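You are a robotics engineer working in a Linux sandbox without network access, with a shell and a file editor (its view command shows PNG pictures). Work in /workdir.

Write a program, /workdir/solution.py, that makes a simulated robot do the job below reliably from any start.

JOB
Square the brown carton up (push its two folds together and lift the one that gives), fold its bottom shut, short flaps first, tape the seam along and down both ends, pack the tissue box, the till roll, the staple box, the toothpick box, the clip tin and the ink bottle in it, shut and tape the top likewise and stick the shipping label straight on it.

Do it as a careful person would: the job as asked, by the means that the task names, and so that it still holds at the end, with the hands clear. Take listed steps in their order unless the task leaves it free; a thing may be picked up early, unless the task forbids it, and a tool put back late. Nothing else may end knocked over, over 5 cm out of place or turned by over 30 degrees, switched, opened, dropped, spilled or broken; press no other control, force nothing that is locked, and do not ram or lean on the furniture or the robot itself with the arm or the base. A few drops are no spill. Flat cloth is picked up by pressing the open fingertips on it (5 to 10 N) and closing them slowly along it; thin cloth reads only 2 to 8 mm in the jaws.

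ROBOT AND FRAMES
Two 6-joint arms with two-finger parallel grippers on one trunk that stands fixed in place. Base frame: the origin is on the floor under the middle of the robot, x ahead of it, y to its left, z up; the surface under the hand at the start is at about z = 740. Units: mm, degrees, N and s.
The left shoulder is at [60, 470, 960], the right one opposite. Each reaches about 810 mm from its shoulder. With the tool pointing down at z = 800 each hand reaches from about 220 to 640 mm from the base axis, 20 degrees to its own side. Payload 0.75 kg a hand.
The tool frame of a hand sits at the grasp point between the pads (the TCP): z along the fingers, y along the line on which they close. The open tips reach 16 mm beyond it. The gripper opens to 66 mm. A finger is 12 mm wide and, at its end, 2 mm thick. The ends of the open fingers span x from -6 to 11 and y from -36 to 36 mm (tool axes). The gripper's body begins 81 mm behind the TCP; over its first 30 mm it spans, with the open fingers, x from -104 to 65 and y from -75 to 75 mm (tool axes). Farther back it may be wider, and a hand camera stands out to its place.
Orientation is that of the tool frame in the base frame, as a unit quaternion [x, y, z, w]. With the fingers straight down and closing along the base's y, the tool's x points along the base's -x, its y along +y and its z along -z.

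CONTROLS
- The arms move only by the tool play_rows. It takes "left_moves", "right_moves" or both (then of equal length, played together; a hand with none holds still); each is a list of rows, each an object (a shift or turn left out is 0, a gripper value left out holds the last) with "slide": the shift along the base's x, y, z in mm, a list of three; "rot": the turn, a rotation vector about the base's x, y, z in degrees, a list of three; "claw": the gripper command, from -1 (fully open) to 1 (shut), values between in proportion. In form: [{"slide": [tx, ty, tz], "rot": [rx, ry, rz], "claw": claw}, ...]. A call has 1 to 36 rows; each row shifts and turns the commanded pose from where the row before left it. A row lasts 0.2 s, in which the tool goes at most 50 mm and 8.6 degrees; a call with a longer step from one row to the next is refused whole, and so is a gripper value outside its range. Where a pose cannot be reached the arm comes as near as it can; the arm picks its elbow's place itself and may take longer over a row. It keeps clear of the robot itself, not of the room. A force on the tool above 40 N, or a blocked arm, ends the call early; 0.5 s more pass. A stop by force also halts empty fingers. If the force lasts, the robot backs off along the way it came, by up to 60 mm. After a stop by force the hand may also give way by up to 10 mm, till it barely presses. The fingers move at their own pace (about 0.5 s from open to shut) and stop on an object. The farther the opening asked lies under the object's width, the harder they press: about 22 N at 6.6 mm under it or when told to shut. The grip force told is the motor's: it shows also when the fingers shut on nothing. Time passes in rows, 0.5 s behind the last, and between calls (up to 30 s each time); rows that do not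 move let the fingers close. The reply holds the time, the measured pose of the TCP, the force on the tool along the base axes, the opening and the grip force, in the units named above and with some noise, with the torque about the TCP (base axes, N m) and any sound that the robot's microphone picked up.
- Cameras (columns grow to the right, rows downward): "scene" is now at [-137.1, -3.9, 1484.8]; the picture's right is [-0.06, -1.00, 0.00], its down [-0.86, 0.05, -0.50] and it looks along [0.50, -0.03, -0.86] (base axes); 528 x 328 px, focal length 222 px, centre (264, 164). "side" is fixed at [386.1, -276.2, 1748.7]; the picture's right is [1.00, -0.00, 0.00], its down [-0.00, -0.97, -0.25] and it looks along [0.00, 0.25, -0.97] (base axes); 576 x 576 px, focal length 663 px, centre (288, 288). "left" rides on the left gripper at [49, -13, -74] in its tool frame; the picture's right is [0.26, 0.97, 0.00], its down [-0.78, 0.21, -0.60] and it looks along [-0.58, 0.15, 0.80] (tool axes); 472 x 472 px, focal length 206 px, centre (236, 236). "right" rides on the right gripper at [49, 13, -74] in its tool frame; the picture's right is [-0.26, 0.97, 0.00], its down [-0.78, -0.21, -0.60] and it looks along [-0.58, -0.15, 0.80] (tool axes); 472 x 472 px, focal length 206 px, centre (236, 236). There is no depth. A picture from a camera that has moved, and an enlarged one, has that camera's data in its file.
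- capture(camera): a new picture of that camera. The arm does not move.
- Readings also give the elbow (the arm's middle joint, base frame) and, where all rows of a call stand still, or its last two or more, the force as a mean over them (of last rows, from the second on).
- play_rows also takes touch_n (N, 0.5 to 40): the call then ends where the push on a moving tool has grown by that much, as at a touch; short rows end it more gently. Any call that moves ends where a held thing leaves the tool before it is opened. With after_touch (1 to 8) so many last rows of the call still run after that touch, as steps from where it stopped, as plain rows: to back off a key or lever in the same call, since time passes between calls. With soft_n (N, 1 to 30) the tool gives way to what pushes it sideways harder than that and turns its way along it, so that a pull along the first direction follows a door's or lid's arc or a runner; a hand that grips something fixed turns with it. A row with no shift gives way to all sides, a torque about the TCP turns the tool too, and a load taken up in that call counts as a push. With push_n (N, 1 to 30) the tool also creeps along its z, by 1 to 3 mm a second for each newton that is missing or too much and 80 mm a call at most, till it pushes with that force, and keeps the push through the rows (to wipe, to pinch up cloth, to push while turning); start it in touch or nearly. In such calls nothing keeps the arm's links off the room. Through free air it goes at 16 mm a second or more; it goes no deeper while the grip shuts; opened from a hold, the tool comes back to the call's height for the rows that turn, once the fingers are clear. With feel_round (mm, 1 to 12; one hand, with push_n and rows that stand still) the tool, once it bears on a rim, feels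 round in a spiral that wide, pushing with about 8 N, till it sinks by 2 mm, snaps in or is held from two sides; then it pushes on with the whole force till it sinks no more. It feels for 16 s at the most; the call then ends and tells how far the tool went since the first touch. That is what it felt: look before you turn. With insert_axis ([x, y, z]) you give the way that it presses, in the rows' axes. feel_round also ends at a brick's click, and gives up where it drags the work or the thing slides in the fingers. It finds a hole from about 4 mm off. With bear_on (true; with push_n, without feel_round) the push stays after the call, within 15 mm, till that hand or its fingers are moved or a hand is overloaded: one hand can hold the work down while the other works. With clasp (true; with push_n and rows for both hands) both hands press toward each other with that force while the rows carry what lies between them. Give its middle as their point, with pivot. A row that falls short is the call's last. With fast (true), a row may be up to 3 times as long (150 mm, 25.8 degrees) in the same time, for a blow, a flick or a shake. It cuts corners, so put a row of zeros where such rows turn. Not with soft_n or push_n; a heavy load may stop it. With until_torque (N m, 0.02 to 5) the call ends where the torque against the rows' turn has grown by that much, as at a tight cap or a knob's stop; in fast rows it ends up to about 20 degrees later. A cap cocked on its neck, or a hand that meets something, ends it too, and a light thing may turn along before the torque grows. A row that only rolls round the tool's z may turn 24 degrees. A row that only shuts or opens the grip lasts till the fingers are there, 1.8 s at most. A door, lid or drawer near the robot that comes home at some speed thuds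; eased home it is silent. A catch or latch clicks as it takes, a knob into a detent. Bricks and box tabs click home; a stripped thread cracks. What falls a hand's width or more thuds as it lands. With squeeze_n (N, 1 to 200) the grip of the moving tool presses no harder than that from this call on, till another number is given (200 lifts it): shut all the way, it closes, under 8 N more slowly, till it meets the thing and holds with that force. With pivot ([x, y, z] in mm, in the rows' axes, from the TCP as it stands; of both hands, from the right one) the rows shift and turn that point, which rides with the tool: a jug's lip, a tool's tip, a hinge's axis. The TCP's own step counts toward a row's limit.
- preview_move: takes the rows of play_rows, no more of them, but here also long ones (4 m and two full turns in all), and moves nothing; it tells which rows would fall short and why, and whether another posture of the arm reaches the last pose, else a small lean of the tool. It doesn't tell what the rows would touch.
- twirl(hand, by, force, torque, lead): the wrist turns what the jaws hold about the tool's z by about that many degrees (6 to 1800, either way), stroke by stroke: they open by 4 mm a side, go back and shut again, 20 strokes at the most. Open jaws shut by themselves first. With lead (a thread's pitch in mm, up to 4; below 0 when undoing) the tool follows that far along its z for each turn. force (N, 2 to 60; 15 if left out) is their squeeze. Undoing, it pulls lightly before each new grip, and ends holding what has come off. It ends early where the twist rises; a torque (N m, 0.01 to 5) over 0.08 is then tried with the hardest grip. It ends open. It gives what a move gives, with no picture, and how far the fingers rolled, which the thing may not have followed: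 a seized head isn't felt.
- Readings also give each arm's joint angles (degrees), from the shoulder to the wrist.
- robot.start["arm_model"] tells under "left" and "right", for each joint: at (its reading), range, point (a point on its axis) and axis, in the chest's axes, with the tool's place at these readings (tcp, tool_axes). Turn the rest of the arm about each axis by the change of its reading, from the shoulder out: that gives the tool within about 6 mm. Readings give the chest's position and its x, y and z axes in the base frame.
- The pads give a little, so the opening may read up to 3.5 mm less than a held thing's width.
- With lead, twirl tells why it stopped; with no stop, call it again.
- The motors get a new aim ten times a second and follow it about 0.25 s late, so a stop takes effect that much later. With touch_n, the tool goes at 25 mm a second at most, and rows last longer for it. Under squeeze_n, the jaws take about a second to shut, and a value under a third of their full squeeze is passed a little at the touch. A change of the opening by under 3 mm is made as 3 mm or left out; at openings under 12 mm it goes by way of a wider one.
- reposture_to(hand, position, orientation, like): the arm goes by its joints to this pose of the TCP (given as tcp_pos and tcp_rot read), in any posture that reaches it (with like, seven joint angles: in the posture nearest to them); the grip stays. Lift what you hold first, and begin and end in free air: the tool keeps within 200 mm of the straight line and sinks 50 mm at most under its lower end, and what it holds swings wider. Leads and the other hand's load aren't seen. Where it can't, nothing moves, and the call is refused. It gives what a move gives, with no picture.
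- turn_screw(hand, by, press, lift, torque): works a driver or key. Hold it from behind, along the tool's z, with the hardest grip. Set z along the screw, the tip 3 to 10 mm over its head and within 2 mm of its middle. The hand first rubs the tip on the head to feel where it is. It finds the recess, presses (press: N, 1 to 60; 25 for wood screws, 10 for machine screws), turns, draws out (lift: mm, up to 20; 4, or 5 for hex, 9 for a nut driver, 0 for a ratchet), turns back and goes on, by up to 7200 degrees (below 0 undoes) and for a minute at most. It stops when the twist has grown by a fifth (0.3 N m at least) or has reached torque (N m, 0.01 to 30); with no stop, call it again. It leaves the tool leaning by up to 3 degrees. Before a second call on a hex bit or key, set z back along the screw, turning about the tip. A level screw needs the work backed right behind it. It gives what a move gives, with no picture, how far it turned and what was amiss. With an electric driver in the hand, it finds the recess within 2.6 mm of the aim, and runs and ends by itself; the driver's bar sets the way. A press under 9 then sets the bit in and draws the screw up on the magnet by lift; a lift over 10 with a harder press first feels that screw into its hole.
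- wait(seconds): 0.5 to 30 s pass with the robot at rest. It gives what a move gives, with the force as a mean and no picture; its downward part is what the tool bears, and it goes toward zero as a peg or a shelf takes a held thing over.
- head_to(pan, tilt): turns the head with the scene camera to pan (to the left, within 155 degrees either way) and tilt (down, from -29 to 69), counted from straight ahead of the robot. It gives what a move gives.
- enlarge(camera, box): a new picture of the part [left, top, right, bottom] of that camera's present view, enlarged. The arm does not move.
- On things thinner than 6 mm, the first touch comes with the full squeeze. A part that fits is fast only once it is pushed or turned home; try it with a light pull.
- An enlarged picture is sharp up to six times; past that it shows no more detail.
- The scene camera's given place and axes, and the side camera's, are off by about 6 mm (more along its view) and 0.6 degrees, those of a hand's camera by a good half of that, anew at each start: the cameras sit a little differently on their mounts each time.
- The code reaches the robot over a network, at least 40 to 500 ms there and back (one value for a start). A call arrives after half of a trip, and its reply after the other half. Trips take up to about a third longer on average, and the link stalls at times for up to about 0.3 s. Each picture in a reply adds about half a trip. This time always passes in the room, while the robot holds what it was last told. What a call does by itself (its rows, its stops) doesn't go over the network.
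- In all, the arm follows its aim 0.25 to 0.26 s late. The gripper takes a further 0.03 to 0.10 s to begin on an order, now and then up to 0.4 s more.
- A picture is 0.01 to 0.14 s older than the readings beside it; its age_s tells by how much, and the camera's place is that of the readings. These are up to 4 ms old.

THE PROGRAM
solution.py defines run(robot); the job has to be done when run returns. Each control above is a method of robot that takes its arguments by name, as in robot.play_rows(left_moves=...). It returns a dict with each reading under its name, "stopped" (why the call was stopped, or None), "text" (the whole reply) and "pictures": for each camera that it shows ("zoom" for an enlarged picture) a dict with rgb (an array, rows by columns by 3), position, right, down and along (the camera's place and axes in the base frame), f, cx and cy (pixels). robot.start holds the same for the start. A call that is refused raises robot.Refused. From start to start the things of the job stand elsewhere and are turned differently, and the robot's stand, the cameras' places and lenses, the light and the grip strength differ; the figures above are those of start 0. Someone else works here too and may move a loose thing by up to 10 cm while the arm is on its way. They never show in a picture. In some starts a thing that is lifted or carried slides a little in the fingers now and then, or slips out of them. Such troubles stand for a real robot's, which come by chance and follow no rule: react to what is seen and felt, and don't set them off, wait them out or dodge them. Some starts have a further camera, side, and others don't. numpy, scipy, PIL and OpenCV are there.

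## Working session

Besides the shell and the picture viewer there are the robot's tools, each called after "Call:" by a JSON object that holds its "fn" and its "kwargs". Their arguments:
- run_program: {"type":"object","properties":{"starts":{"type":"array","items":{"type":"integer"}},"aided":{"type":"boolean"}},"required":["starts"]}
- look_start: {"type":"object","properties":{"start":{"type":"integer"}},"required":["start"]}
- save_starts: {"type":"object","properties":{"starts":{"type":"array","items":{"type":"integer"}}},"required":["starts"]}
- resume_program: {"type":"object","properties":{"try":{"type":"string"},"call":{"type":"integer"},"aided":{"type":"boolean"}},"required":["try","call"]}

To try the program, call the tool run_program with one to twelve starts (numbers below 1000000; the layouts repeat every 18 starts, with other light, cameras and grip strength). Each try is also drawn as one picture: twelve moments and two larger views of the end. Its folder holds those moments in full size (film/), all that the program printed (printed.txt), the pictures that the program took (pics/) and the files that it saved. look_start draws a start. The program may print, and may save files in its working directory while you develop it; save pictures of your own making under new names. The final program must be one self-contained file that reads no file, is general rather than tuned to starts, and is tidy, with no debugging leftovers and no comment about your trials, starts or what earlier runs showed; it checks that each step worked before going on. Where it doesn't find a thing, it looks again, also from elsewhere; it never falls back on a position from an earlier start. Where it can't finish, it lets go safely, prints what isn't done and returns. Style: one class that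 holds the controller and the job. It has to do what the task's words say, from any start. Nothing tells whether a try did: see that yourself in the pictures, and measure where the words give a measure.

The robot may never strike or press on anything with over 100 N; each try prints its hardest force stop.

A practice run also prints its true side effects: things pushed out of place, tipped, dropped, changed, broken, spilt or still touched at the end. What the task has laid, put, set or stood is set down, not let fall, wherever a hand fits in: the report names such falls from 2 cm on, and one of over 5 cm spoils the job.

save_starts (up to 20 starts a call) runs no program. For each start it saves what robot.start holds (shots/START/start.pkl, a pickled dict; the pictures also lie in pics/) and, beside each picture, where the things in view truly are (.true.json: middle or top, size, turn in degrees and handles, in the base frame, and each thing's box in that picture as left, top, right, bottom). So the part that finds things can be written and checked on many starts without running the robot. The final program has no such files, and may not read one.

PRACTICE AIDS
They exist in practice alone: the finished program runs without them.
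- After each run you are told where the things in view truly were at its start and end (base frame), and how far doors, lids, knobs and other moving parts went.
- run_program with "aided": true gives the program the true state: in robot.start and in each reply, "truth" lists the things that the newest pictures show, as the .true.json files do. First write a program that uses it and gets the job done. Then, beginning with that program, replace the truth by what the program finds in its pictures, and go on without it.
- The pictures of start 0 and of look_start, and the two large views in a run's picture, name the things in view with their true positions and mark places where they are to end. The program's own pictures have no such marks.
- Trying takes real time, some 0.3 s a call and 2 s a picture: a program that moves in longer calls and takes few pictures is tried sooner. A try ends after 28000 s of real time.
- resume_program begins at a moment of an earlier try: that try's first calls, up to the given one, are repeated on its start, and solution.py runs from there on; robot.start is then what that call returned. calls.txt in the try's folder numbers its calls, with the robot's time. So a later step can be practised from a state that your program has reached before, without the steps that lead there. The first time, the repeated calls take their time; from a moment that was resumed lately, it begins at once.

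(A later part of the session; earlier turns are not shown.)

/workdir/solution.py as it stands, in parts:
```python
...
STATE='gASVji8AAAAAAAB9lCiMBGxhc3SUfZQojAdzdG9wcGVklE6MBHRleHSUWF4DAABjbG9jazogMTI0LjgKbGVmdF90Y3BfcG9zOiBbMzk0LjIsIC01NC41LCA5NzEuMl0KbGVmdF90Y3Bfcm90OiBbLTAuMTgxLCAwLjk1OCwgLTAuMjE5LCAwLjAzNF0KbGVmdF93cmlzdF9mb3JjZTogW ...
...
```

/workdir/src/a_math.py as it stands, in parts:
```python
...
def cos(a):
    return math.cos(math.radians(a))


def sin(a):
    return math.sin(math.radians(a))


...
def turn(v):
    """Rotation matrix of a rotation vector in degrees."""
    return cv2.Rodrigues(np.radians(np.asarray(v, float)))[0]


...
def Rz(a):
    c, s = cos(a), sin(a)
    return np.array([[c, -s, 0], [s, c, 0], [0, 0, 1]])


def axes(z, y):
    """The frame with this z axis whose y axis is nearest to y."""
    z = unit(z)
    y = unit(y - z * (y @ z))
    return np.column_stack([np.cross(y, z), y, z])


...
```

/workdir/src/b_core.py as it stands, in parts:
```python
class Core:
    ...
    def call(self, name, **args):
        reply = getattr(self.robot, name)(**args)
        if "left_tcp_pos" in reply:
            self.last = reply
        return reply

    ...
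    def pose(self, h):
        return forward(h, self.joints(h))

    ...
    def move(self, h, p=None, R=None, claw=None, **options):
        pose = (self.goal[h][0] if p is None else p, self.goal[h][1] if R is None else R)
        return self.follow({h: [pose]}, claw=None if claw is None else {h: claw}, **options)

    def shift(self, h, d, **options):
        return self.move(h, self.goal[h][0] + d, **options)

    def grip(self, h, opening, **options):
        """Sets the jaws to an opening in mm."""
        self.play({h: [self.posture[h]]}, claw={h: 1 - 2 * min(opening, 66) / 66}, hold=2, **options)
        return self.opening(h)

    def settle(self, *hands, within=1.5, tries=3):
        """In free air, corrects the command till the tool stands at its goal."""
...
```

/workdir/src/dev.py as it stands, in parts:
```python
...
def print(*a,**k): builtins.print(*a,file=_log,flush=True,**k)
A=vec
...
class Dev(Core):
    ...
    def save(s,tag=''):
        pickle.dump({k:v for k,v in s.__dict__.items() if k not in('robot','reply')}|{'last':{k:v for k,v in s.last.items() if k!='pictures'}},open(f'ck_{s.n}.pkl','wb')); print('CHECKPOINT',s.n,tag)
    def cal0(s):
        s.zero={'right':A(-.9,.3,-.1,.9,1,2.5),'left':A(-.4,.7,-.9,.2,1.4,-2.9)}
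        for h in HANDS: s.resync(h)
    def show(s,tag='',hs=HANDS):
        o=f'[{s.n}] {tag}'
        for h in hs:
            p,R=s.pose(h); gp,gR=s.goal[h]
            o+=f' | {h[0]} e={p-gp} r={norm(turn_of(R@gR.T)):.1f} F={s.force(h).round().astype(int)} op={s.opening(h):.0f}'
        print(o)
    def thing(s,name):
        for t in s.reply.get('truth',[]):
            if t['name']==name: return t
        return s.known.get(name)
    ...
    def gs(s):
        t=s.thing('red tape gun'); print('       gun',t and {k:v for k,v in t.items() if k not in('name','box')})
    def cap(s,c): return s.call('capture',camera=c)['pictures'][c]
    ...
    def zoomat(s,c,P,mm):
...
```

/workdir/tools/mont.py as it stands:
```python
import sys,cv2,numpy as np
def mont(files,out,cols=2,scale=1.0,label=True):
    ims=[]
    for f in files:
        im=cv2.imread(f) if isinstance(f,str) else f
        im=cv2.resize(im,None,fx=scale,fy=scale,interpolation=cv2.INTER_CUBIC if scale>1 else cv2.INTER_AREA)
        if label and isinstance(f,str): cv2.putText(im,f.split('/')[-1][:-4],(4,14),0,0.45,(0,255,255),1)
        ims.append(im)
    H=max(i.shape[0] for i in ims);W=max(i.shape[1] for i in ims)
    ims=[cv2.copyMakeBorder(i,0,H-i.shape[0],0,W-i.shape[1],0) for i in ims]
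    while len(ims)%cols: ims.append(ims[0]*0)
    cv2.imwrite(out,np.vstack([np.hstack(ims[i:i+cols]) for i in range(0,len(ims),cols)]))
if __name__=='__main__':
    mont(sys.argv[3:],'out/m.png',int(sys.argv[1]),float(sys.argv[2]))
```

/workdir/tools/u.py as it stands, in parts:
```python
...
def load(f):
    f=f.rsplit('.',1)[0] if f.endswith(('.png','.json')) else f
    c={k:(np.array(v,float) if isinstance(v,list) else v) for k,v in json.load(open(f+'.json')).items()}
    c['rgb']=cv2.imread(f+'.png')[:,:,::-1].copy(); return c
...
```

View /workdir/out/m.png

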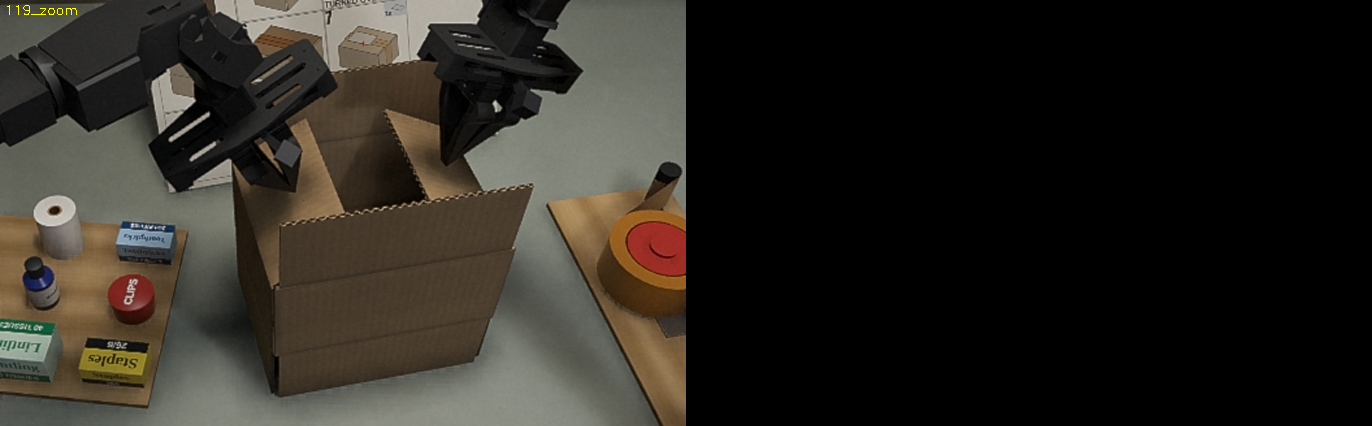

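```bash
cd /workdir && ls && cat src/a_math.py && cat src/b_core.py
```

```text
__pycache__
b.sh
e.py
kin.py
lib0.py
out
pics
runs
shots
solution.py
src
start0
tools
v.sh
import math

import cv2
import numpy as np
from scipy.ndimage import gaussian_filter1d, map_coordinates
from scipy.optimize import least_squares
from scipy.spatial.transform import Rotation

HANDS = ("left", "right")
TABLE = 740.0
TIP = 16.0


def vec(*v):
    return np.array(v, float)


X, Y, Z = np.eye(3)
DOWN = np.diag([-1.0, 1.0, -1.0])


def norm(v):
    return float(np.linalg.norm(v))


def unit(v):
    return np.asarray(v, float) / np.linalg.norm(v)


def cos(a):
    return math.cos(math.radians(a))


def sin(a):
    return math.sin(math.radians(a))


def heading(v):
    return math.degrees(math.atan2(v[1], v[0]))


def wrap(a, period=360.0):
    return (a + period / 2) % period - period / 2


def turn(v):
    """Rotation matrix of a rotation vector in degrees."""
    return cv2.Rodrigues(np.radians(np.asarray(v, float)))[0]


def turn_of(R):
    return np.degrees(Rotation.from_matrix(R).as_rotvec())


def Rx(a):
    c, s = cos(a), sin(a)
    return np.array([[1, 0, 0], [0, c, -s], [0, s, c]])


def Ry(a):
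    c, s = cos(a), sin(a)
    return np.array([[c, 0, s], [0, 1, 0], [-s, 0, c]])


def Rz(a):
    c, s = cos(a), sin(a)
    return np.array([[c, -s, 0], [s, c, 0], [0, 0, 1]])


def axes(z, y):
    """The frame with this z axis whose y axis is nearest to y."""
    z = unit(z)
    y = unit(y - z * (y @ z))
    return np.column_stack([np.cross(y, z), y, z])


# Arm kinematics. A posture is the six moving joints in degrees.

UPPER = math.hypot(60, 300)
UPPER_BEND = math.degrees(math.atan2(60, 300))
FORE = 300.0
PALM = 199.7
JOINT_RANGE = np.array([[-175, 175], [-104, 70], [2, 178], [-175, 175], [-105, 126], [-175, 175]], float)
JOINT_FRICTION = vec(0.22, 0.55, 0.42, 0.3, 0.14, 0.28)
JOINT_STIFFNESS = vec(70, 215, 190, 25, 70, 10) * 1000 * math.pi / 180


def side(hand):
    return 1 if hand == "right" else -1


def shoulder(hand):
    return vec(60, -470 * side(hand), 960)


def chain(hand, q):
    """Elbow, wrist, TCP and tool axes of a posture."""
    g = side(hand)
    waist = Rz(g * q[0])
    elbow = shoulder(hand) + waist @ Ry(q[1]) @ vec(60, 0, 300)
    fore = waist @ Ry(q[1] + q[2] - 90)
    wrist = elbow + fore[:, 0] * FORE
    R = fore @ Rx(g * q[3]) @ Ry(q[4]) @ Rx(g * q[5]) @ Ry(90)
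    return elbow, wrist, wrist + R[:, 2] * PALM, R


def forward(hand, q):
    return chain(hand, q)[2:]


def inverse(hand, p, R, near=None):
    """The posture for a tool pose (the one nearest to near), or None out of reach."""
    g = side(hand)
    d = p - R[:, 2] * PALM - shoulder(hand)
    span = norm(d)
    if not 20 < span < UPPER + FORE - 0.5:
        return None
    lift = math.degrees(math.acos((UPPER ** 2 + span ** 2 - FORE ** 2) / (2 * UPPER * span)))
    bend = 180 - math.degrees(math.acos((UPPER ** 2 + FORE ** 2 - span ** 2) / (2 * UPPER * FORE)))
    q1 = math.degrees(math.atan2(math.hypot(d[0], d[1]), d[2])) - lift - UPPER_BEND
    q2 = bend + UPPER_BEND
    M = (Rz(heading(d)) @ Ry(q1 + q2 - 90)).T @ R @ Ry(-90)
    q = vec(g * heading(d), q1, q2, g * heading((-M[2, 0], M[1, 0])),
            math.degrees(math.acos(max(-1, min(1, M[0, 0])))), g * heading((M[0, 2], M[0, 1])))
    if near is None:
        return q
    both = [q, q * (1, 1, 1, 1, -1, 1) + (0, 0, 0, 180, 0, 180)]
    return min((near + wrap(c - near) for c in both), key=lambda c: np.abs(c - near).sum())


def margin(q):
    """Degrees that are left to the nearest joint limit."""
    return -99.0 if q is None else float(min((q - JOINT_RANGE[:, 0]).min(), (JOINT_RANGE[:, 1] - q).min()))


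def sag(hand, q):
    """How far the soft joints give under the arm's own weight."""
    elbow, wrist, tcp, _ = chain(hand, q)
    out = Rz(side(hand) * q[0])[:, 0]
    e, w, t = ((p - shoulder(hand)) @ out for p in (elbow, wrist, tcp))
    return vec(0, (e + 1.2 * w + 0.8 * t) * 0.95e-3, (1.2 * (w - e) + 0.8 * (t - e)) * 0.92e-3, 0, 0, 0)


def wind_up(hand, q, force, point):
    """How far the joints' commands must lead for a point of the tool to exert a force."""
    g = side(hand)
    elbow, wrist, tcp, R = chain(hand, q)
    across = Rz(g * q[0])[:, 1]
    fore = unit(wrist - elbow)
    pivots = np.array([shoulder(hand), shoulder(hand), elbow, wrist, wrist, wrist])
    spins = np.array([g * Z, across, across, g * fore, turn(g * q[3] * fore) @ across, g * R[:, 2]])
    return np.cross(spins, tcp + R @ point - pivots) @ force / JOINT_STIFFNESS


class Trouble(Exception):
    """A step of the job cannot be done."""
class Core:
    def __init__(self, robot):
        self.robot = robot
        self.last = robot.start
        self.zero = {h: np.zeros(6) for h in HANDS}
        self.mount = {h: np.zeros(6) for h in HANDS}
        self.point = {h: vec(0, 0, TIP) for h in HANDS}
        self.load = {h: (np.zeros(3), np.zeros(3)) for h in HANDS}
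        self.aim, self.goal, self.posture, self.lag, self.trim, self.push = {}, {}, {}, {}, {}, {}
        for h in HANDS:
            self.resync(h)

    # ---- motion ----

    def call(self, name, **args):
        reply = getattr(self.robot, name)(**args)
        if "left_tcp_pos" in reply:
            self.last = reply
        return reply

    def joints(self, h):
        """The true posture: the readings put right by the calibration."""
        return np.delete(np.array(self.last[h + "_joint angles"], float), 2) + self.zero[h]

    def pose(self, h):
        return forward(h, self.joints(h))

    def force(self, h):
        return np.array(self.last[h + "_wrist_force"], float)

    def opening(self, h):
        return float(self.last[h + "_opening"])

    def resync(self, h):
        """Take the arm's command to be where it stands."""
        q = self.joints(h)
        self.posture[h], self.goal[h] = q, forward(h, q)
        self.lag[h], self.trim[h], self.push[h] = np.zeros(6), np.zeros(6), np.zeros(3)
        self.aim[h] = forward(h, q - self.zero[h] - sag(h, q))

    def row_to(self, h, q):
        """The step of the command that brings the arm to a true posture."""
        self.lag[h] = np.clip(self.lag[h] + 1.5 * (q - self.posture[h]), -JOINT_FRICTION, JOINT_FRICTION)
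        self.posture[h] = q
        lead = self.lag[h] + self.trim[h] + wind_up(h, q, self.push[h], self.point[h]) + wind_up(h, q, *self.load[h])
        p, R = forward(h, q - self.zero[h] - sag(h, q) + lead)
        slide, rot = p - self.aim[h][0], turn_of(R @ self.aim[h][1].T)
        k = min(1.0, 49.5 / max(norm(slide), 1e-9), 8.5 / max(norm(rot), 1e-9))
        self.aim[h] = (self.aim[h][0] + k * slide, turn(k * rot) @ self.aim[h][1])
        return {"slide": (k * slide).tolist(), "rot": (k * rot).tolist()}

    def play(self, postures, claw=None, hold=0, **options):
        """Runs through lists of postures, one a row; tells why it was stopped, if it was."""
        count = len(next(iter(postures.values())))
        postures = {h: list(qs) + [qs[-1]] * hold for h, qs in postures.items()}
        for first in range(0, count + hold, 36):
            rows = {h: [self.row_to(h, q) for q in qs[first:first + 36]] for h, qs in postures.items()}
            for h, value in (claw or {}).items():
                rows[h][0]["claw"] = value
            reply = self.call("play_rows", **{h + "_moves": r for h, r in rows.items()}, **options)
            if reply["stopped"]:
                for h in postures:
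                    self.resync(h)
                return reply["stopped"]
        for h in postures:
            self.goal[h] = forward(h, self.posture[h])
        return None

    def trace(self, paths, step=25.0, swing=6.0):
        """Postures along straight lines through lists of tool poses."""
        at = {h: self.goal[h] for h in paths}
        out = {h: [self.posture[h]] for h in paths}
        for poses in zip(*paths.values()):
            legs = {h: (p - at[h][0], turn_of(R @ at[h][1].T)) for h, (p, R) in zip(paths, poses)}
            n = math.ceil(max(1e-3, *(max(norm(d) / step, norm(r) / swing) for d, r in legs.values())))
            for h, (d, r) in legs.items():
                for k in range(1, n + 1):
                    q = inverse(h, at[h][0] + d * k / n, turn(r * k / n) @ at[h][1], out[h][-1])
                    if margin(q) < -1:
                        raise Trouble(f"the {h} arm does not reach {np.round(at[h][0] + d * k / n)} {q}")
                    out[h].append(q)
            at = dict(zip(paths, poses))
        return {h: qs[1:] for h, qs in out.items()}

    def follow(self, paths, step=25.0, swing=6.0, **options):
        return self.play(self.trace(paths, step, swing), **options)

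    def move(self, h, p=None, R=None, claw=None, **options):
        pose = (self.goal[h][0] if p is None else p, self.goal[h][1] if R is None else R)
        return self.follow({h: [pose]}, claw=None if claw is None else {h: claw}, **options)

    def shift(self, h, d, **options):
        return self.move(h, self.goal[h][0] + d, **options)

    def grip(self, h, opening, **options):
        """Sets the jaws to an opening in mm."""
        self.play({h: [self.posture[h]]}, claw={h: 1 - 2 * min(opening, 66) / 66}, hold=2, **options)
        return self.opening(h)

    def settle(self, *hands, within=1.5, tries=3):
        """In free air, corrects the command till the tool stands at its goal."""
        for _ in range(tries):
            off = [h for h in hands if norm(self.pose(h)[0] - self.goal[h][0]) > within]
            if not off:
                break
            for h in off:
                miss = self.posture[h] - self.joints(h)
                lag = np.where(np.abs(miss) > 0.12, 0.8 * np.sign(miss) * JOINT_FRICTION, self.lag[h])
                self.trim[h] = np.clip(self.trim[h] + 0.8 * miss, -6, 6)
                self.lag[h] = lag
            self.play({h: [self.posture[h]] for h in off})

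    def swing_to(self, targets, **options):
        """Takes arms through free air to postures, by their joints."""
        n = 1
        for h, q in targets.items():
            way = [forward(h, self.posture[h] + (q - self.posture[h]) * k / 8) for k in range(9)]
            for (p0, R0), (p1, R1) in zip(way, way[1:]):
                n = max(n, math.ceil(8 * max(norm(p1 - p0) / 40, norm(turn_of(R1 @ R0.T)) / 7.5)))
        return self.play({h: [self.posture[h] + (q - self.posture[h]) * k / n for k in range(1, n + 1)]
                          for h, q in targets.items()}, **options)
```

```bash
cd /workdir && cat src/dev.py && cat b.sh v.sh && cat e.py && ls runs tools && cat tools/u.py
```

```text
import builtins, pickle, base64, json
np.set_printoptions(precision=1,suppress=True,linewidth=200)
_log=open('log.txt','w')
def print(*a,**k): builtins.print(*a,file=_log,flush=True,**k)
A=vec
def proj(c,P):
    d=np.asarray(P,float)-c['position']; z=d@np.asarray(c['along'])
    return np.stack([c['cx']+c['f']*(d@np.asarray(c['right']))/z,c['cy']+c['f']*(d@np.asarray(c['down']))/z],-1)
class Dev(Core):
    n=0
    def __init__(s,robot,state=None):
        s.reply=robot.start; super().__init__(robot); s.known={}
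        if state: s.__dict__.update(pickle.loads(base64.b64decode(state)))
    def call(s,name,**k):
        r=super().call(name,**k); s.n+=1; s.reply=r
        if r.get('stopped'): print('   STOP',r['stopped'])
        if 'sound' in r.get('text',''): print('   SOUND',[l for l in r['text'].split('\n') if 'sound' in l])
        for t in r.get('truth',[]): s.known[t['name']]=t
        return r
    def save(s,tag=''):
        pickle.dump({k:v for k,v in s.__dict__.items() if k not in('robot','reply')}|{'last':{k:v for k,v in s.last.items() if k!='pictures'}},open(f'ck_{s.n}.pkl','wb')); print('CHECKPOINT',s.n,tag)
    def cal0(s):
        s.zero={'right':A(-.9,.3,-.1,.9,1,2.5),'left':A(-.4,.7,-.9,.2,1.4,-2.9)}
        for h in HANDS: s.resync(h)
    def show(s,tag='',hs=HANDS):
        o=f'[{s.n}] {tag}'
        for h in hs:
            p,R=s.pose(h); gp,gR=s.goal[h]
            o+=f' | {h[0]} e={p-gp} r={norm(turn_of(R@gR.T)):.1f} F={s.force(h).round().astype(int)} op={s.opening(h):.0f}'
        print(o)
    def thing(s,name):
        for t in s.reply.get('truth',[]):
            if t['name']==name: return t
        return s.known.get(name)
    def cs(s):
        T={t['name']:t for t in s.reply.get('truth',[])}; o=''
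        for n in('brown carton',):
            if n in T: t=T[n]; o+=f"{n[12:15]}{t.get('centre',t.get('top'))} yaw={t['yaw']} tilt={t.get('tilt')} "
        for n,t in sorted(T.items()):
            if 'now' in t: o+=''.join(w[0].upper() if i==0 else w[0] for i,w in enumerate(n.split()[2:4]))+f"={t['now']:.0f} "
        print('      ',o)
    def gs(s):
        t=s.thing('red tape gun'); print('       gun',t and {k:v for k,v in t.items() if k not in('name','box')})
    def cap(s,c): return s.call('capture',camera=c)['pictures'][c]
    def zoom(s,c,box): return s.call('enlarge',camera=c,box=[int(b) for b in box])['pictures']['zoom']
    def camnow(s,h):
        p,R=s.pose(h); g=side(h)
        return dict(position=p+R@A(49,13*g,-74),right=R@unit([-.26*g,.97,0]),down=R@unit([-.78,-.21*g,-.6]),along=R@unit([-.58,-.15*g,.8]),f=205.5,cx=236,cy=236)
    def zoomat(s,c,P,mm):
        if c in HANDS: cam=s.camnow(c)
        else:
            key=(c,tuple(np.round(np.array(s.last['head pan, tilt'])/2))) if c=='scene' else c
            if key not in s.known: s.known[key]={k:v for k,v in s.cap(c).items() if k!='rgb'}
            cam=s.known[key]
        u,v=proj(cam,P); W,H=2*cam['cx'],2*cam['cy']; half=min(H/2,cam['f']*mm/((P-cam['position'])@cam['along'])); hx=half*W/H
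        u=np.clip(u,hx,W-hx); v=np.clip(v,half,H-half)
        return s.zoom(c,[u-hx,v-half,u+hx,v+half])
    def hinge(s,name):
        t=s.thing('brown carton '+name+' flap'); return A(*t['pivot']),unit(t['axis']),t['now']
#!/bin/bash
# b.sh exp.py [checkpoint.pkl]
cd /workdir; cat src/a_math.py src/b_core.py src/dev.py > solution.py
if [ -n "$2" ]; then echo "STATE='$(base64 -w0 $2)'" >> solution.py; else echo "STATE=None" >> solution.py; fi
cat $1 >> solution.py
cat >> solution.py <<'EOT'
_run=run
def run(robot):
    try: _run(robot)
    except Exception as e:
        import traceback; print('CRASH',repr(e),[(f.name,f.lineno) for f in traceback.extract_tb(e.__traceback__)])
EOT
python3 -m py_compile solution.py
#!/bin/bash
# v.sh n cols scale : log + last n pics of the newest run
cd /workdir; R=$(ls -d runs/* | tail -1); echo $R; cut -c1-190 $R/log.txt | tail -${4:-70}
python3 tools/mont.py ${2:-3} ${3:-1} $(ls $R/pics/*.png | tail -${1:-3})
def run(robot):
    b=Dev(robot,STATE)
    tip=lambda R,p:(p-R[:,2]*16,R)
    t=b.thing('brown carton inside'); O=A(*t['top'][:2],918); C=Rz(t['yaw']); u,v=C[:,0],C[:,1]
    W=lambda a,c,z: O+C@A(a,c,z)
    RL=axes(-Z*cos(20)+u*sin(20),-u); RR=axes(-Z*cos(35)-u*sin(35),u); print(RL[:,0]@v,RR[:,0]@v,b.goal['left'][1][:,0]@v,b.goal['right'][1][:,0]@v)
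    RL=axes(-Z*cos(20)+u*sin(20),u); RR=axes(-Z*cos(35)-u*sin(35),-u)
    arc=lambda s,c,r,a,off=5:W(s*(105-r*sin(a)+off*cos(a)),c,r*cos(a)+off*sin(a))
    L=lambda a:tip(RL,arc(-1,-32,72,a)+RL[:,1]*34); Rr=lambda a:tip(RR,arc(1,30,42,a))
    b.follow({h:[(b.goal[h][0]+Z*70,b.goal[h][1])] for h in HANDS})
    qs={'left':inverse('left',L(50)[0]+Z*70,RL),'right':inverse('right',Rr(50)[0]+Z*70,RR)}; print(qs)
    b.swing_to(qs,claw={'left':-1})
    b.follow({'left':[L(50)],'right':[Rr(50)]})
    b.follow({'left':[L(a) for a in(60,65,70,85,100,108)],'right':[Rr(a) for a in(70,90,108,108,108,108)]},step=8); b.show(); b.cs()
    b.follow({'right':[Rr(80),(Rr(80)[0]+Z*100+u*30,RR)]}); b.show(); b.cs(); b.zoomat('scene',O,170); b.save()
    RB=axes(-Z*cos(15)-u*sin(15),-u)
    arcl=lambda s,c,r,a,off=8:W(c,s*(80-r*sin(a)+off*cos(a)),3.5+r*cos(a)+(off-5)*sin(a))
    b.follow({'right':[tip(RB,arcl(1,80,60,-20)+Z*60),tip(RB,arcl(1,80,60,-10))]})
    for a in(15,40,65,95):
        b.move('right',*tip(RB,arcl(1,80,58,a)),step=8); b.show(a); b.cs()
    b.zoomat('scene',O,170); b.save()
runs:
003_start0
004_start0
005_start0
006_start0
007_start0
008_start0
008_start3
009_start0
010_start0
011_start0
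012_start0
013_start0
014_start0
015_start0
016_start0
017_start0
018_start0
019_start0
020_start0
021_start0
022_start0
023_start0
024_start0
025_start0
026_start0
027_start0
028_start0
029_start0
030_start0

tools:
cal1.py
cal2.py
k.py
kin.py
mont.py
ov.py
top.py
u.py
import numpy as np,cv2,json,glob,sys,pickle,os
np.set_printoptions(precision=1,suppress=True,linewidth=200)
from scipy.spatial.transform import Rotation as Rot
A=lambda *v: np.array(v,float)
def rv(v): return Rot.from_rotvec(np.radians(np.asarray(v,float))).as_matrix()
def Rz(a): return rv([0,0,a])
def Ry(a): return rv([0,a,0])
def Rx(a): return rv([a,0,0])
def load(f):
    f=f.rsplit('.',1)[0] if f.endswith(('.png','.json')) else f
    c={k:(np.array(v,float) if isinstance(v,list) else v) for k,v in json.load(open(f+'.json')).items()}
    c['rgb']=cv2.imread(f+'.png')[:,:,::-1].copy(); return c
def proj(c,P):
    d=np.asarray(P,float)-c['position']; z=d@np.asarray(c['along'])
    return np.stack([c['cx']+c['f']*(d@np.asarray(c['right']))/z,c['cy']+c['f']*(d@np.asarray(c['down']))/z],-1)
def ray(c,uv):
    uv=np.asarray(uv,float)
    return np.asarray(c['along'])+((uv[...,:1]-c['cx'])*np.asarray(c['right'])+(uv[...,1:]-c['cy'])*np.asarray(c['down']))/c['f']
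def onz(c,uv,z):
    d=ray(c,uv); return np.asarray(c['position'])+d*((z-c['position'][2])/d[...,2:])
def rect(c,O,ex,ey,xr,yr,k=3,grid=10):
    xs=np.arange(xr[0],xr[1],1/k); ys=np.arange(yr[1],yr[0],-1/k)
    X,Y=np.meshgrid(xs,ys); P=O+X[...,None]*ex+Y[...,None]*ey
    uv=proj(c,P).astype(np.float32)-0.5
    im=cv2.remap(c['rgb'],uv[...,0],uv[...,1],cv2.INTER_CUBIC)[:,:,::-1].copy()
    if grid:
        for x in range(int(np.ceil(xr[0]/grid))*grid,int(xr[1]),grid):
            for y in range(int(np.ceil(yr[0]/grid))*grid,int(yr[1]),grid):
                cv2.circle(im,(int((x-xr[0])*k),int((yr[1]-y)*k)),1,(255,255,0) if (x%50 or y%50) else (0,0,255),-1)
            if x%50==0: cv2.putText(im,str(x),(int((x-xr[0])*k)-8,12),0,.4,(0,255,255),1)
        for y in range(int(np.ceil(yr[0]/50))*50,int(yr[1]),50): cv2.putText(im,str(y),(0,int((yr[1]-y)*k)+4),0,.4,(0,255,255),1)
    return im
```

View /workdir/start0/pics/000_side.png

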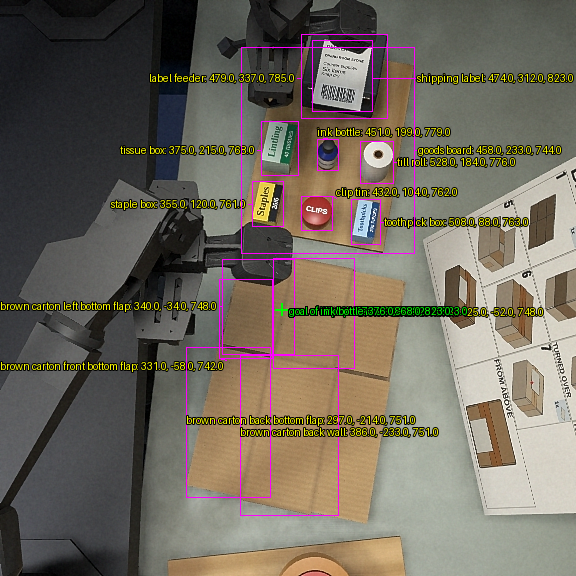

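```bash
cd /workdir && cat shots/0/pics/*side.true.json | python3 -c "
import json,sys
for t in json.load(sys.stdin): print({k:v for k,v in t.items() if k!='box'})
"; ls shots/0/pics runs/018_start0/pics runs/017_start0/pics
```

```text
runs/017_start0/pics:
000_left.json
000_left.png
000_right.json
000_right.png
000_scene.json
000_scene.png
000_side.json
000_side.png
008_side.json
008_side.png
009_zoom.json
009_zoom.png
011_zoom.json
011_zoom.png
017_zoom.json
017_zoom.png
018_zoom.json
018_zoom.png
022_zoom.json
022_zoom.png
023_zoom.json
023_zoom.png

runs/018_start0/pics:
000_left.json
000_left.png
000_right.json
000_right.png
000_scene.json
000_scene.png
000_side.json
000_side.png
002_scene.json
002_scene.png
008_right.json
008_right.png
017_scene.json
017_scene.png
018_zoom.json
018_zoom.png
019_right.json
019_right.png

shots/0/pics:
000_left.json
000_left.png
000_left.true.json
000_right.json
000_right.png
000_right.true.json
000_scene.json
000_scene.png
000_scene.true.json
000_side.json
000_side.png
000_side.true.jsonTraceback (most recent call last):
  File "<string>", line 3, in <module>
    for t in json.load(sys.stdin): print({k:v for k,v in t.items() if k!='box'})
                                                         ^^^^^^^
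AttributeError: 'str' object has no attribute 'items'
```

```bash
cd /workdir && python3 -c "
import json,sys
d=json.load(open('shots/0/pics/000_scene.true.json'))
print(d.keys())
for k,v in d.items():
    if isinstance(v,list):
        for t in v: print({k:v for k,v in t.items() if k!='box'} if isinstance(t,dict) else t)
    else: print(k,v)
"; python3 tools/mont.py 3 1 runs/017_start0/pics/009_zoom.png runs/017_start0/pics/011_zoom.png runs/018_start0/pics/008_right.png runs/018_start0/pics/018_zoom.png runs/018_start0/pics/019_right.png start0/pics/000_scene.png
```

```text
dict_keys(['time_s', 'things'])
time_s 0.0
{'name': 'brown carton', 'centre': [420.0, -77.0, 742.0], 'size': [210.0, 101.0, 4.0], 'yaw': -102.0, 'tilt': 0, 'foot_top_z': [740.0, 743.0]}
{'name': 'tissue box', 'centre': [375.0, 215.0, 768.0], 'size': [70.0, 46.0, 40.0], 'yaw': 78.0, 'tilt': 0, 'foot_top_z': [748.0, 788.0]}
{'name': 'brown carton inside', 'top': [376.0, -68.0, 823.0], 'size': [198.0, 148.0], 'yaw': -102.0}
{'name': 'till roll', 'centre': [528.0, 184.0, 776.0], 'size': [45.0, 45.0, 57.0], 'yaw': -12.0, 'tilt': 0, 'foot_top_z': [748.0, 805.0]}
{'name': 'staple box', 'centre': [355.0, 120.0, 761.0], 'size': [64.0, 38.0, 26.0], 'yaw': 78.0, 'tilt': 0, 'foot_top_z': [748.0, 774.0]}
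{'name': 'toothpick box', 'centre': [508.0, 88.0, 763.0], 'size': [60.0, 34.0, 30.0], 'yaw': 78.0, 'tilt': 0, 'foot_top_z': [748.0, 778.0]}
{'name': 'clip tin', 'centre': [432.0, 104.0, 762.0], 'size': [48.0, 47.0, 28.0], 'yaw': -12.0, 'tilt': 0, 'foot_top_z': [748.0, 776.0]}
{'name': 'ink bottle', 'centre': [451.0, 199.0, 779.0], 'size': [32.0, 31.0, 63.0], 'yaw': -12.0, 'tilt': 0, 'foot_top_z': [748.0, 811.0]}
{'name': 'shipping label', 'centre': [474.0, 312.0, 823.0], 'size': [76.0, 114.0, 0.0], 'yaw': -12.0, 'tilt': 0, 'foot_top_z': [822.0, 824.0]}
{'name': 'goods board', 'centre': [458.0, 233.0, 744.0], 'size': [230.0, 340.0, 8.0], 'yaw': -12.0, 'tilt': 0, 'foot_top_z': [740.0, 748.0]}
{'name': 'label feeder', 'centre': [479.0, 337.0, 785.0], 'size': [120.0, 118.0, 75.0], 'yaw': -12.0, 'tilt': 0, 'foot_top_z': [748.0, 823.0]}
{'name': 'brown carton left bottom flap', 'centre': [340.0, -34.0, 748.0], 'handles': [[303.0, -52.0, 749.0]], 'moves': 'turns', 'axis': [-0.21, -0.98, 0.03], 'pivot': [380.0, -43.0, 748.0], 'now': 0.0, 'shut_open': [90.0, 0.0]}
{'name': 'brown carton front bottom flap', 'centre': [331.0, -58.0, 742.0], 'handles': [[306.0, -18.0, 742.0]], 'moves': 'turns', 'axis': [0.21, 0.98, 0.0], 'pivot': [370.0, -66.0, 742.0], 'now': 0.0, 'shut_open': [90.0, 0.0]}
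{'name': 'brown carton back bottom flap', 'centre': [297.0, -214.0, 751.0], 'handles': [[258.0, -241.0, 751.0]], 'moves': 'turns', 'axis': [-0.21, -0.98, 0.0], 'pivot': [337.0, -223.0, 751.0], 'now': 0.0, 'shut_open': [90.0, 0.0]}
{'name': 'brown carton left wall', 'centre': [425.0, -52.0, 748.0], 'moves': 'turns', 'axis': [-0.98, 0.21, 0.0], 'pivot': [408.0, -131.0, 749.0], 'now': 2.0, 'shut_open': [90.0, 0.0]}
{'name': 'brown carton back wall', 'centre': [386.0, -233.0, 751.0], 'moves': 'turns', 'axis': [-0.98, 0.21, 0.0], 'pivot': [364.0, -336.0, 749.0], 'now': 178.0, 'shut_open': [90.0, 0.0]}
```

View /workdir/out/m.png

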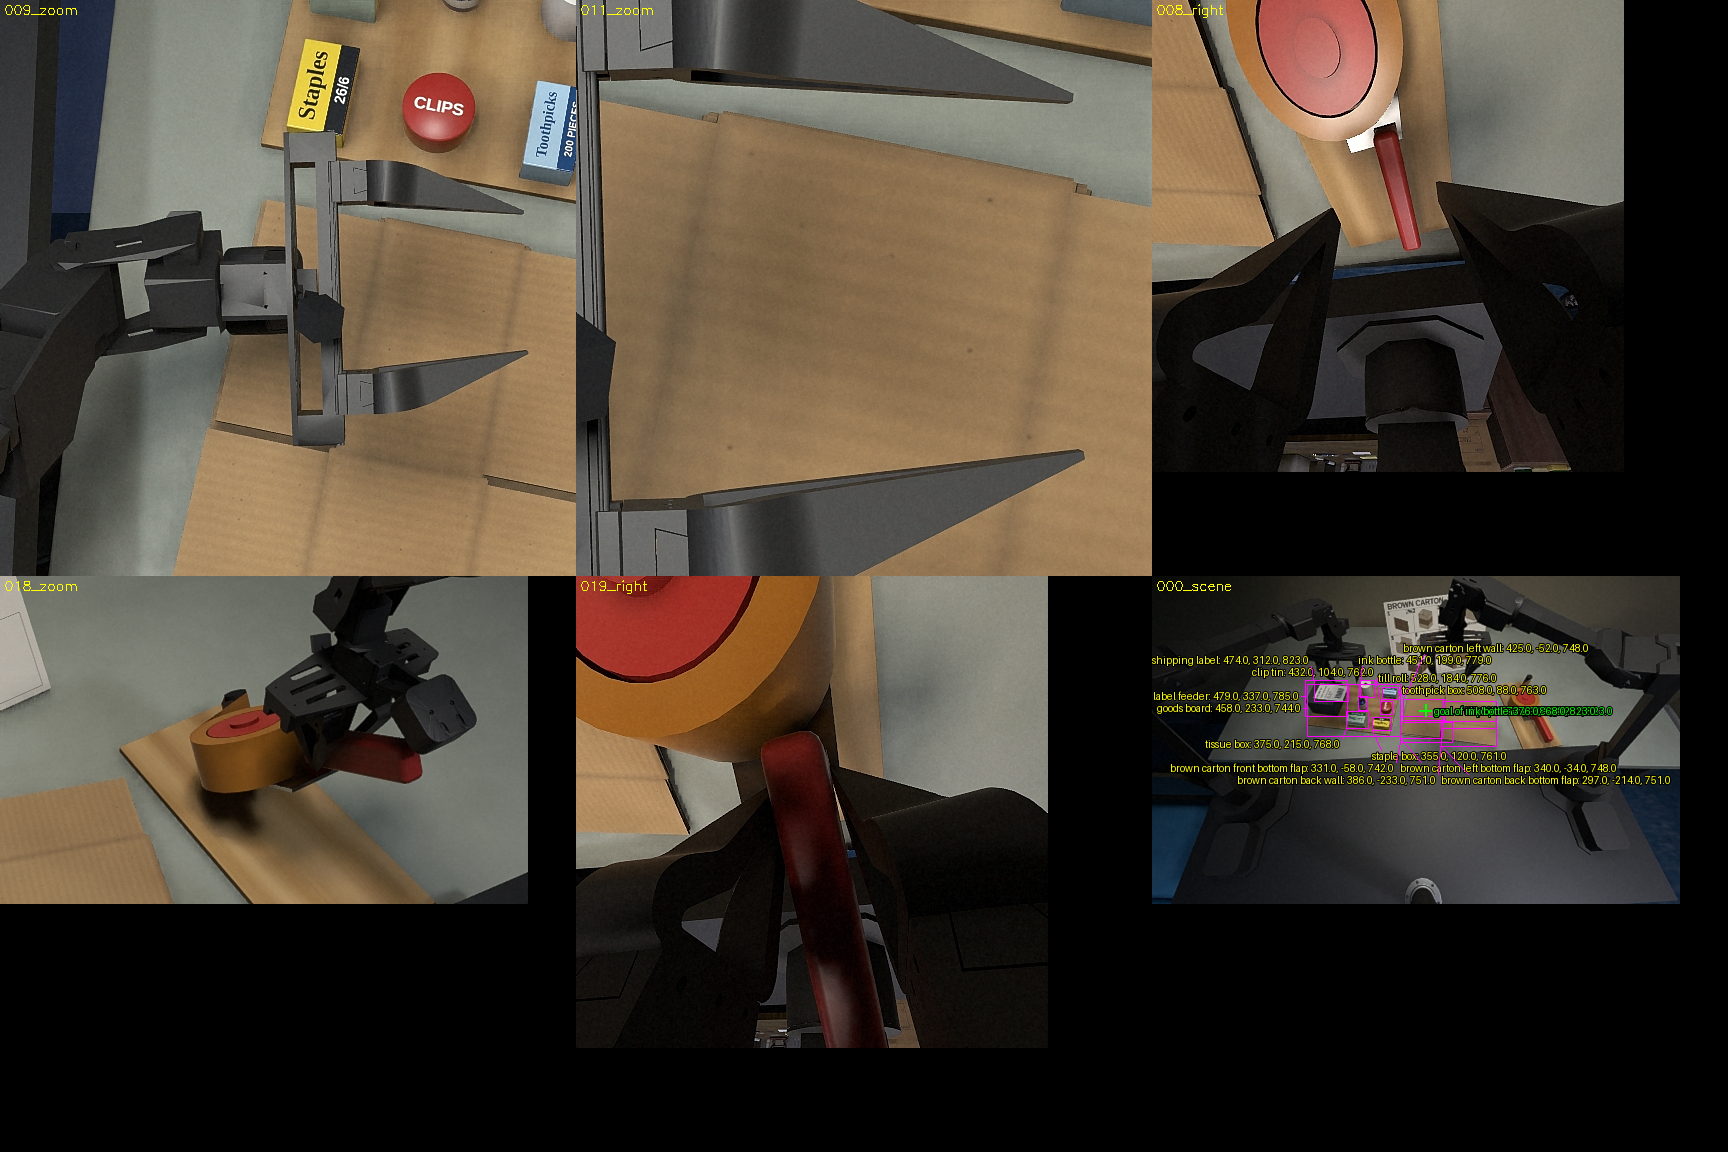

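```bash
cd /workdir && cat > e.py <<'EOF'
def run(robot):
    b=Dev(robot,STATE); b.cal0()
    b.call('head_to',pan=-20,tilt=50); b.cap('scene')
    t=b.thing('red tape gun'); G=A(*t['centre']); C=Rz(t['yaw']); gx,gy=C[:,0],C[:,1]
    b.gs()
    R=lambda a:axes(gx*cos(a)-Z*sin(a),gy)
    P=G+C@A(-90,-17,0)
    T=lambda p,a:(p-R(a)[:,2]*10,R(a))
    b.move('right',*T(P+Z*120,60)); b.move('right',*T(P+Z*40,60)); b.settle('right'); b.move('right',*T(P,60),step=10); b.settle('right'); b.show('down'); 
    print(b.grip('right',0)); b.gs(); b.save()
    nose=G+C@A(153,-17,-29); r0=P-nose
    for a in (20,40,60,75,90):
        p=nose+turn(gy*a)@r0-gx*a*1.0
        b.load['right']=(Z*2,A(0,0,10))
        b.move('right',*T(p,max(a,60)),step=10); b.show(a,['right']); b.zoomat('scene',p-Z*60+gx*60,170); b.gs()
    b.load['right']=(Z*3.5,A(0,0,130))
    b.shift('right',Z*60,step=10); b.show('up',['right']); b.cap('right'); b.gs(); print(b.pose('right')); b.save()
EOF
./b.sh e.py
```

```text
(no output)
```

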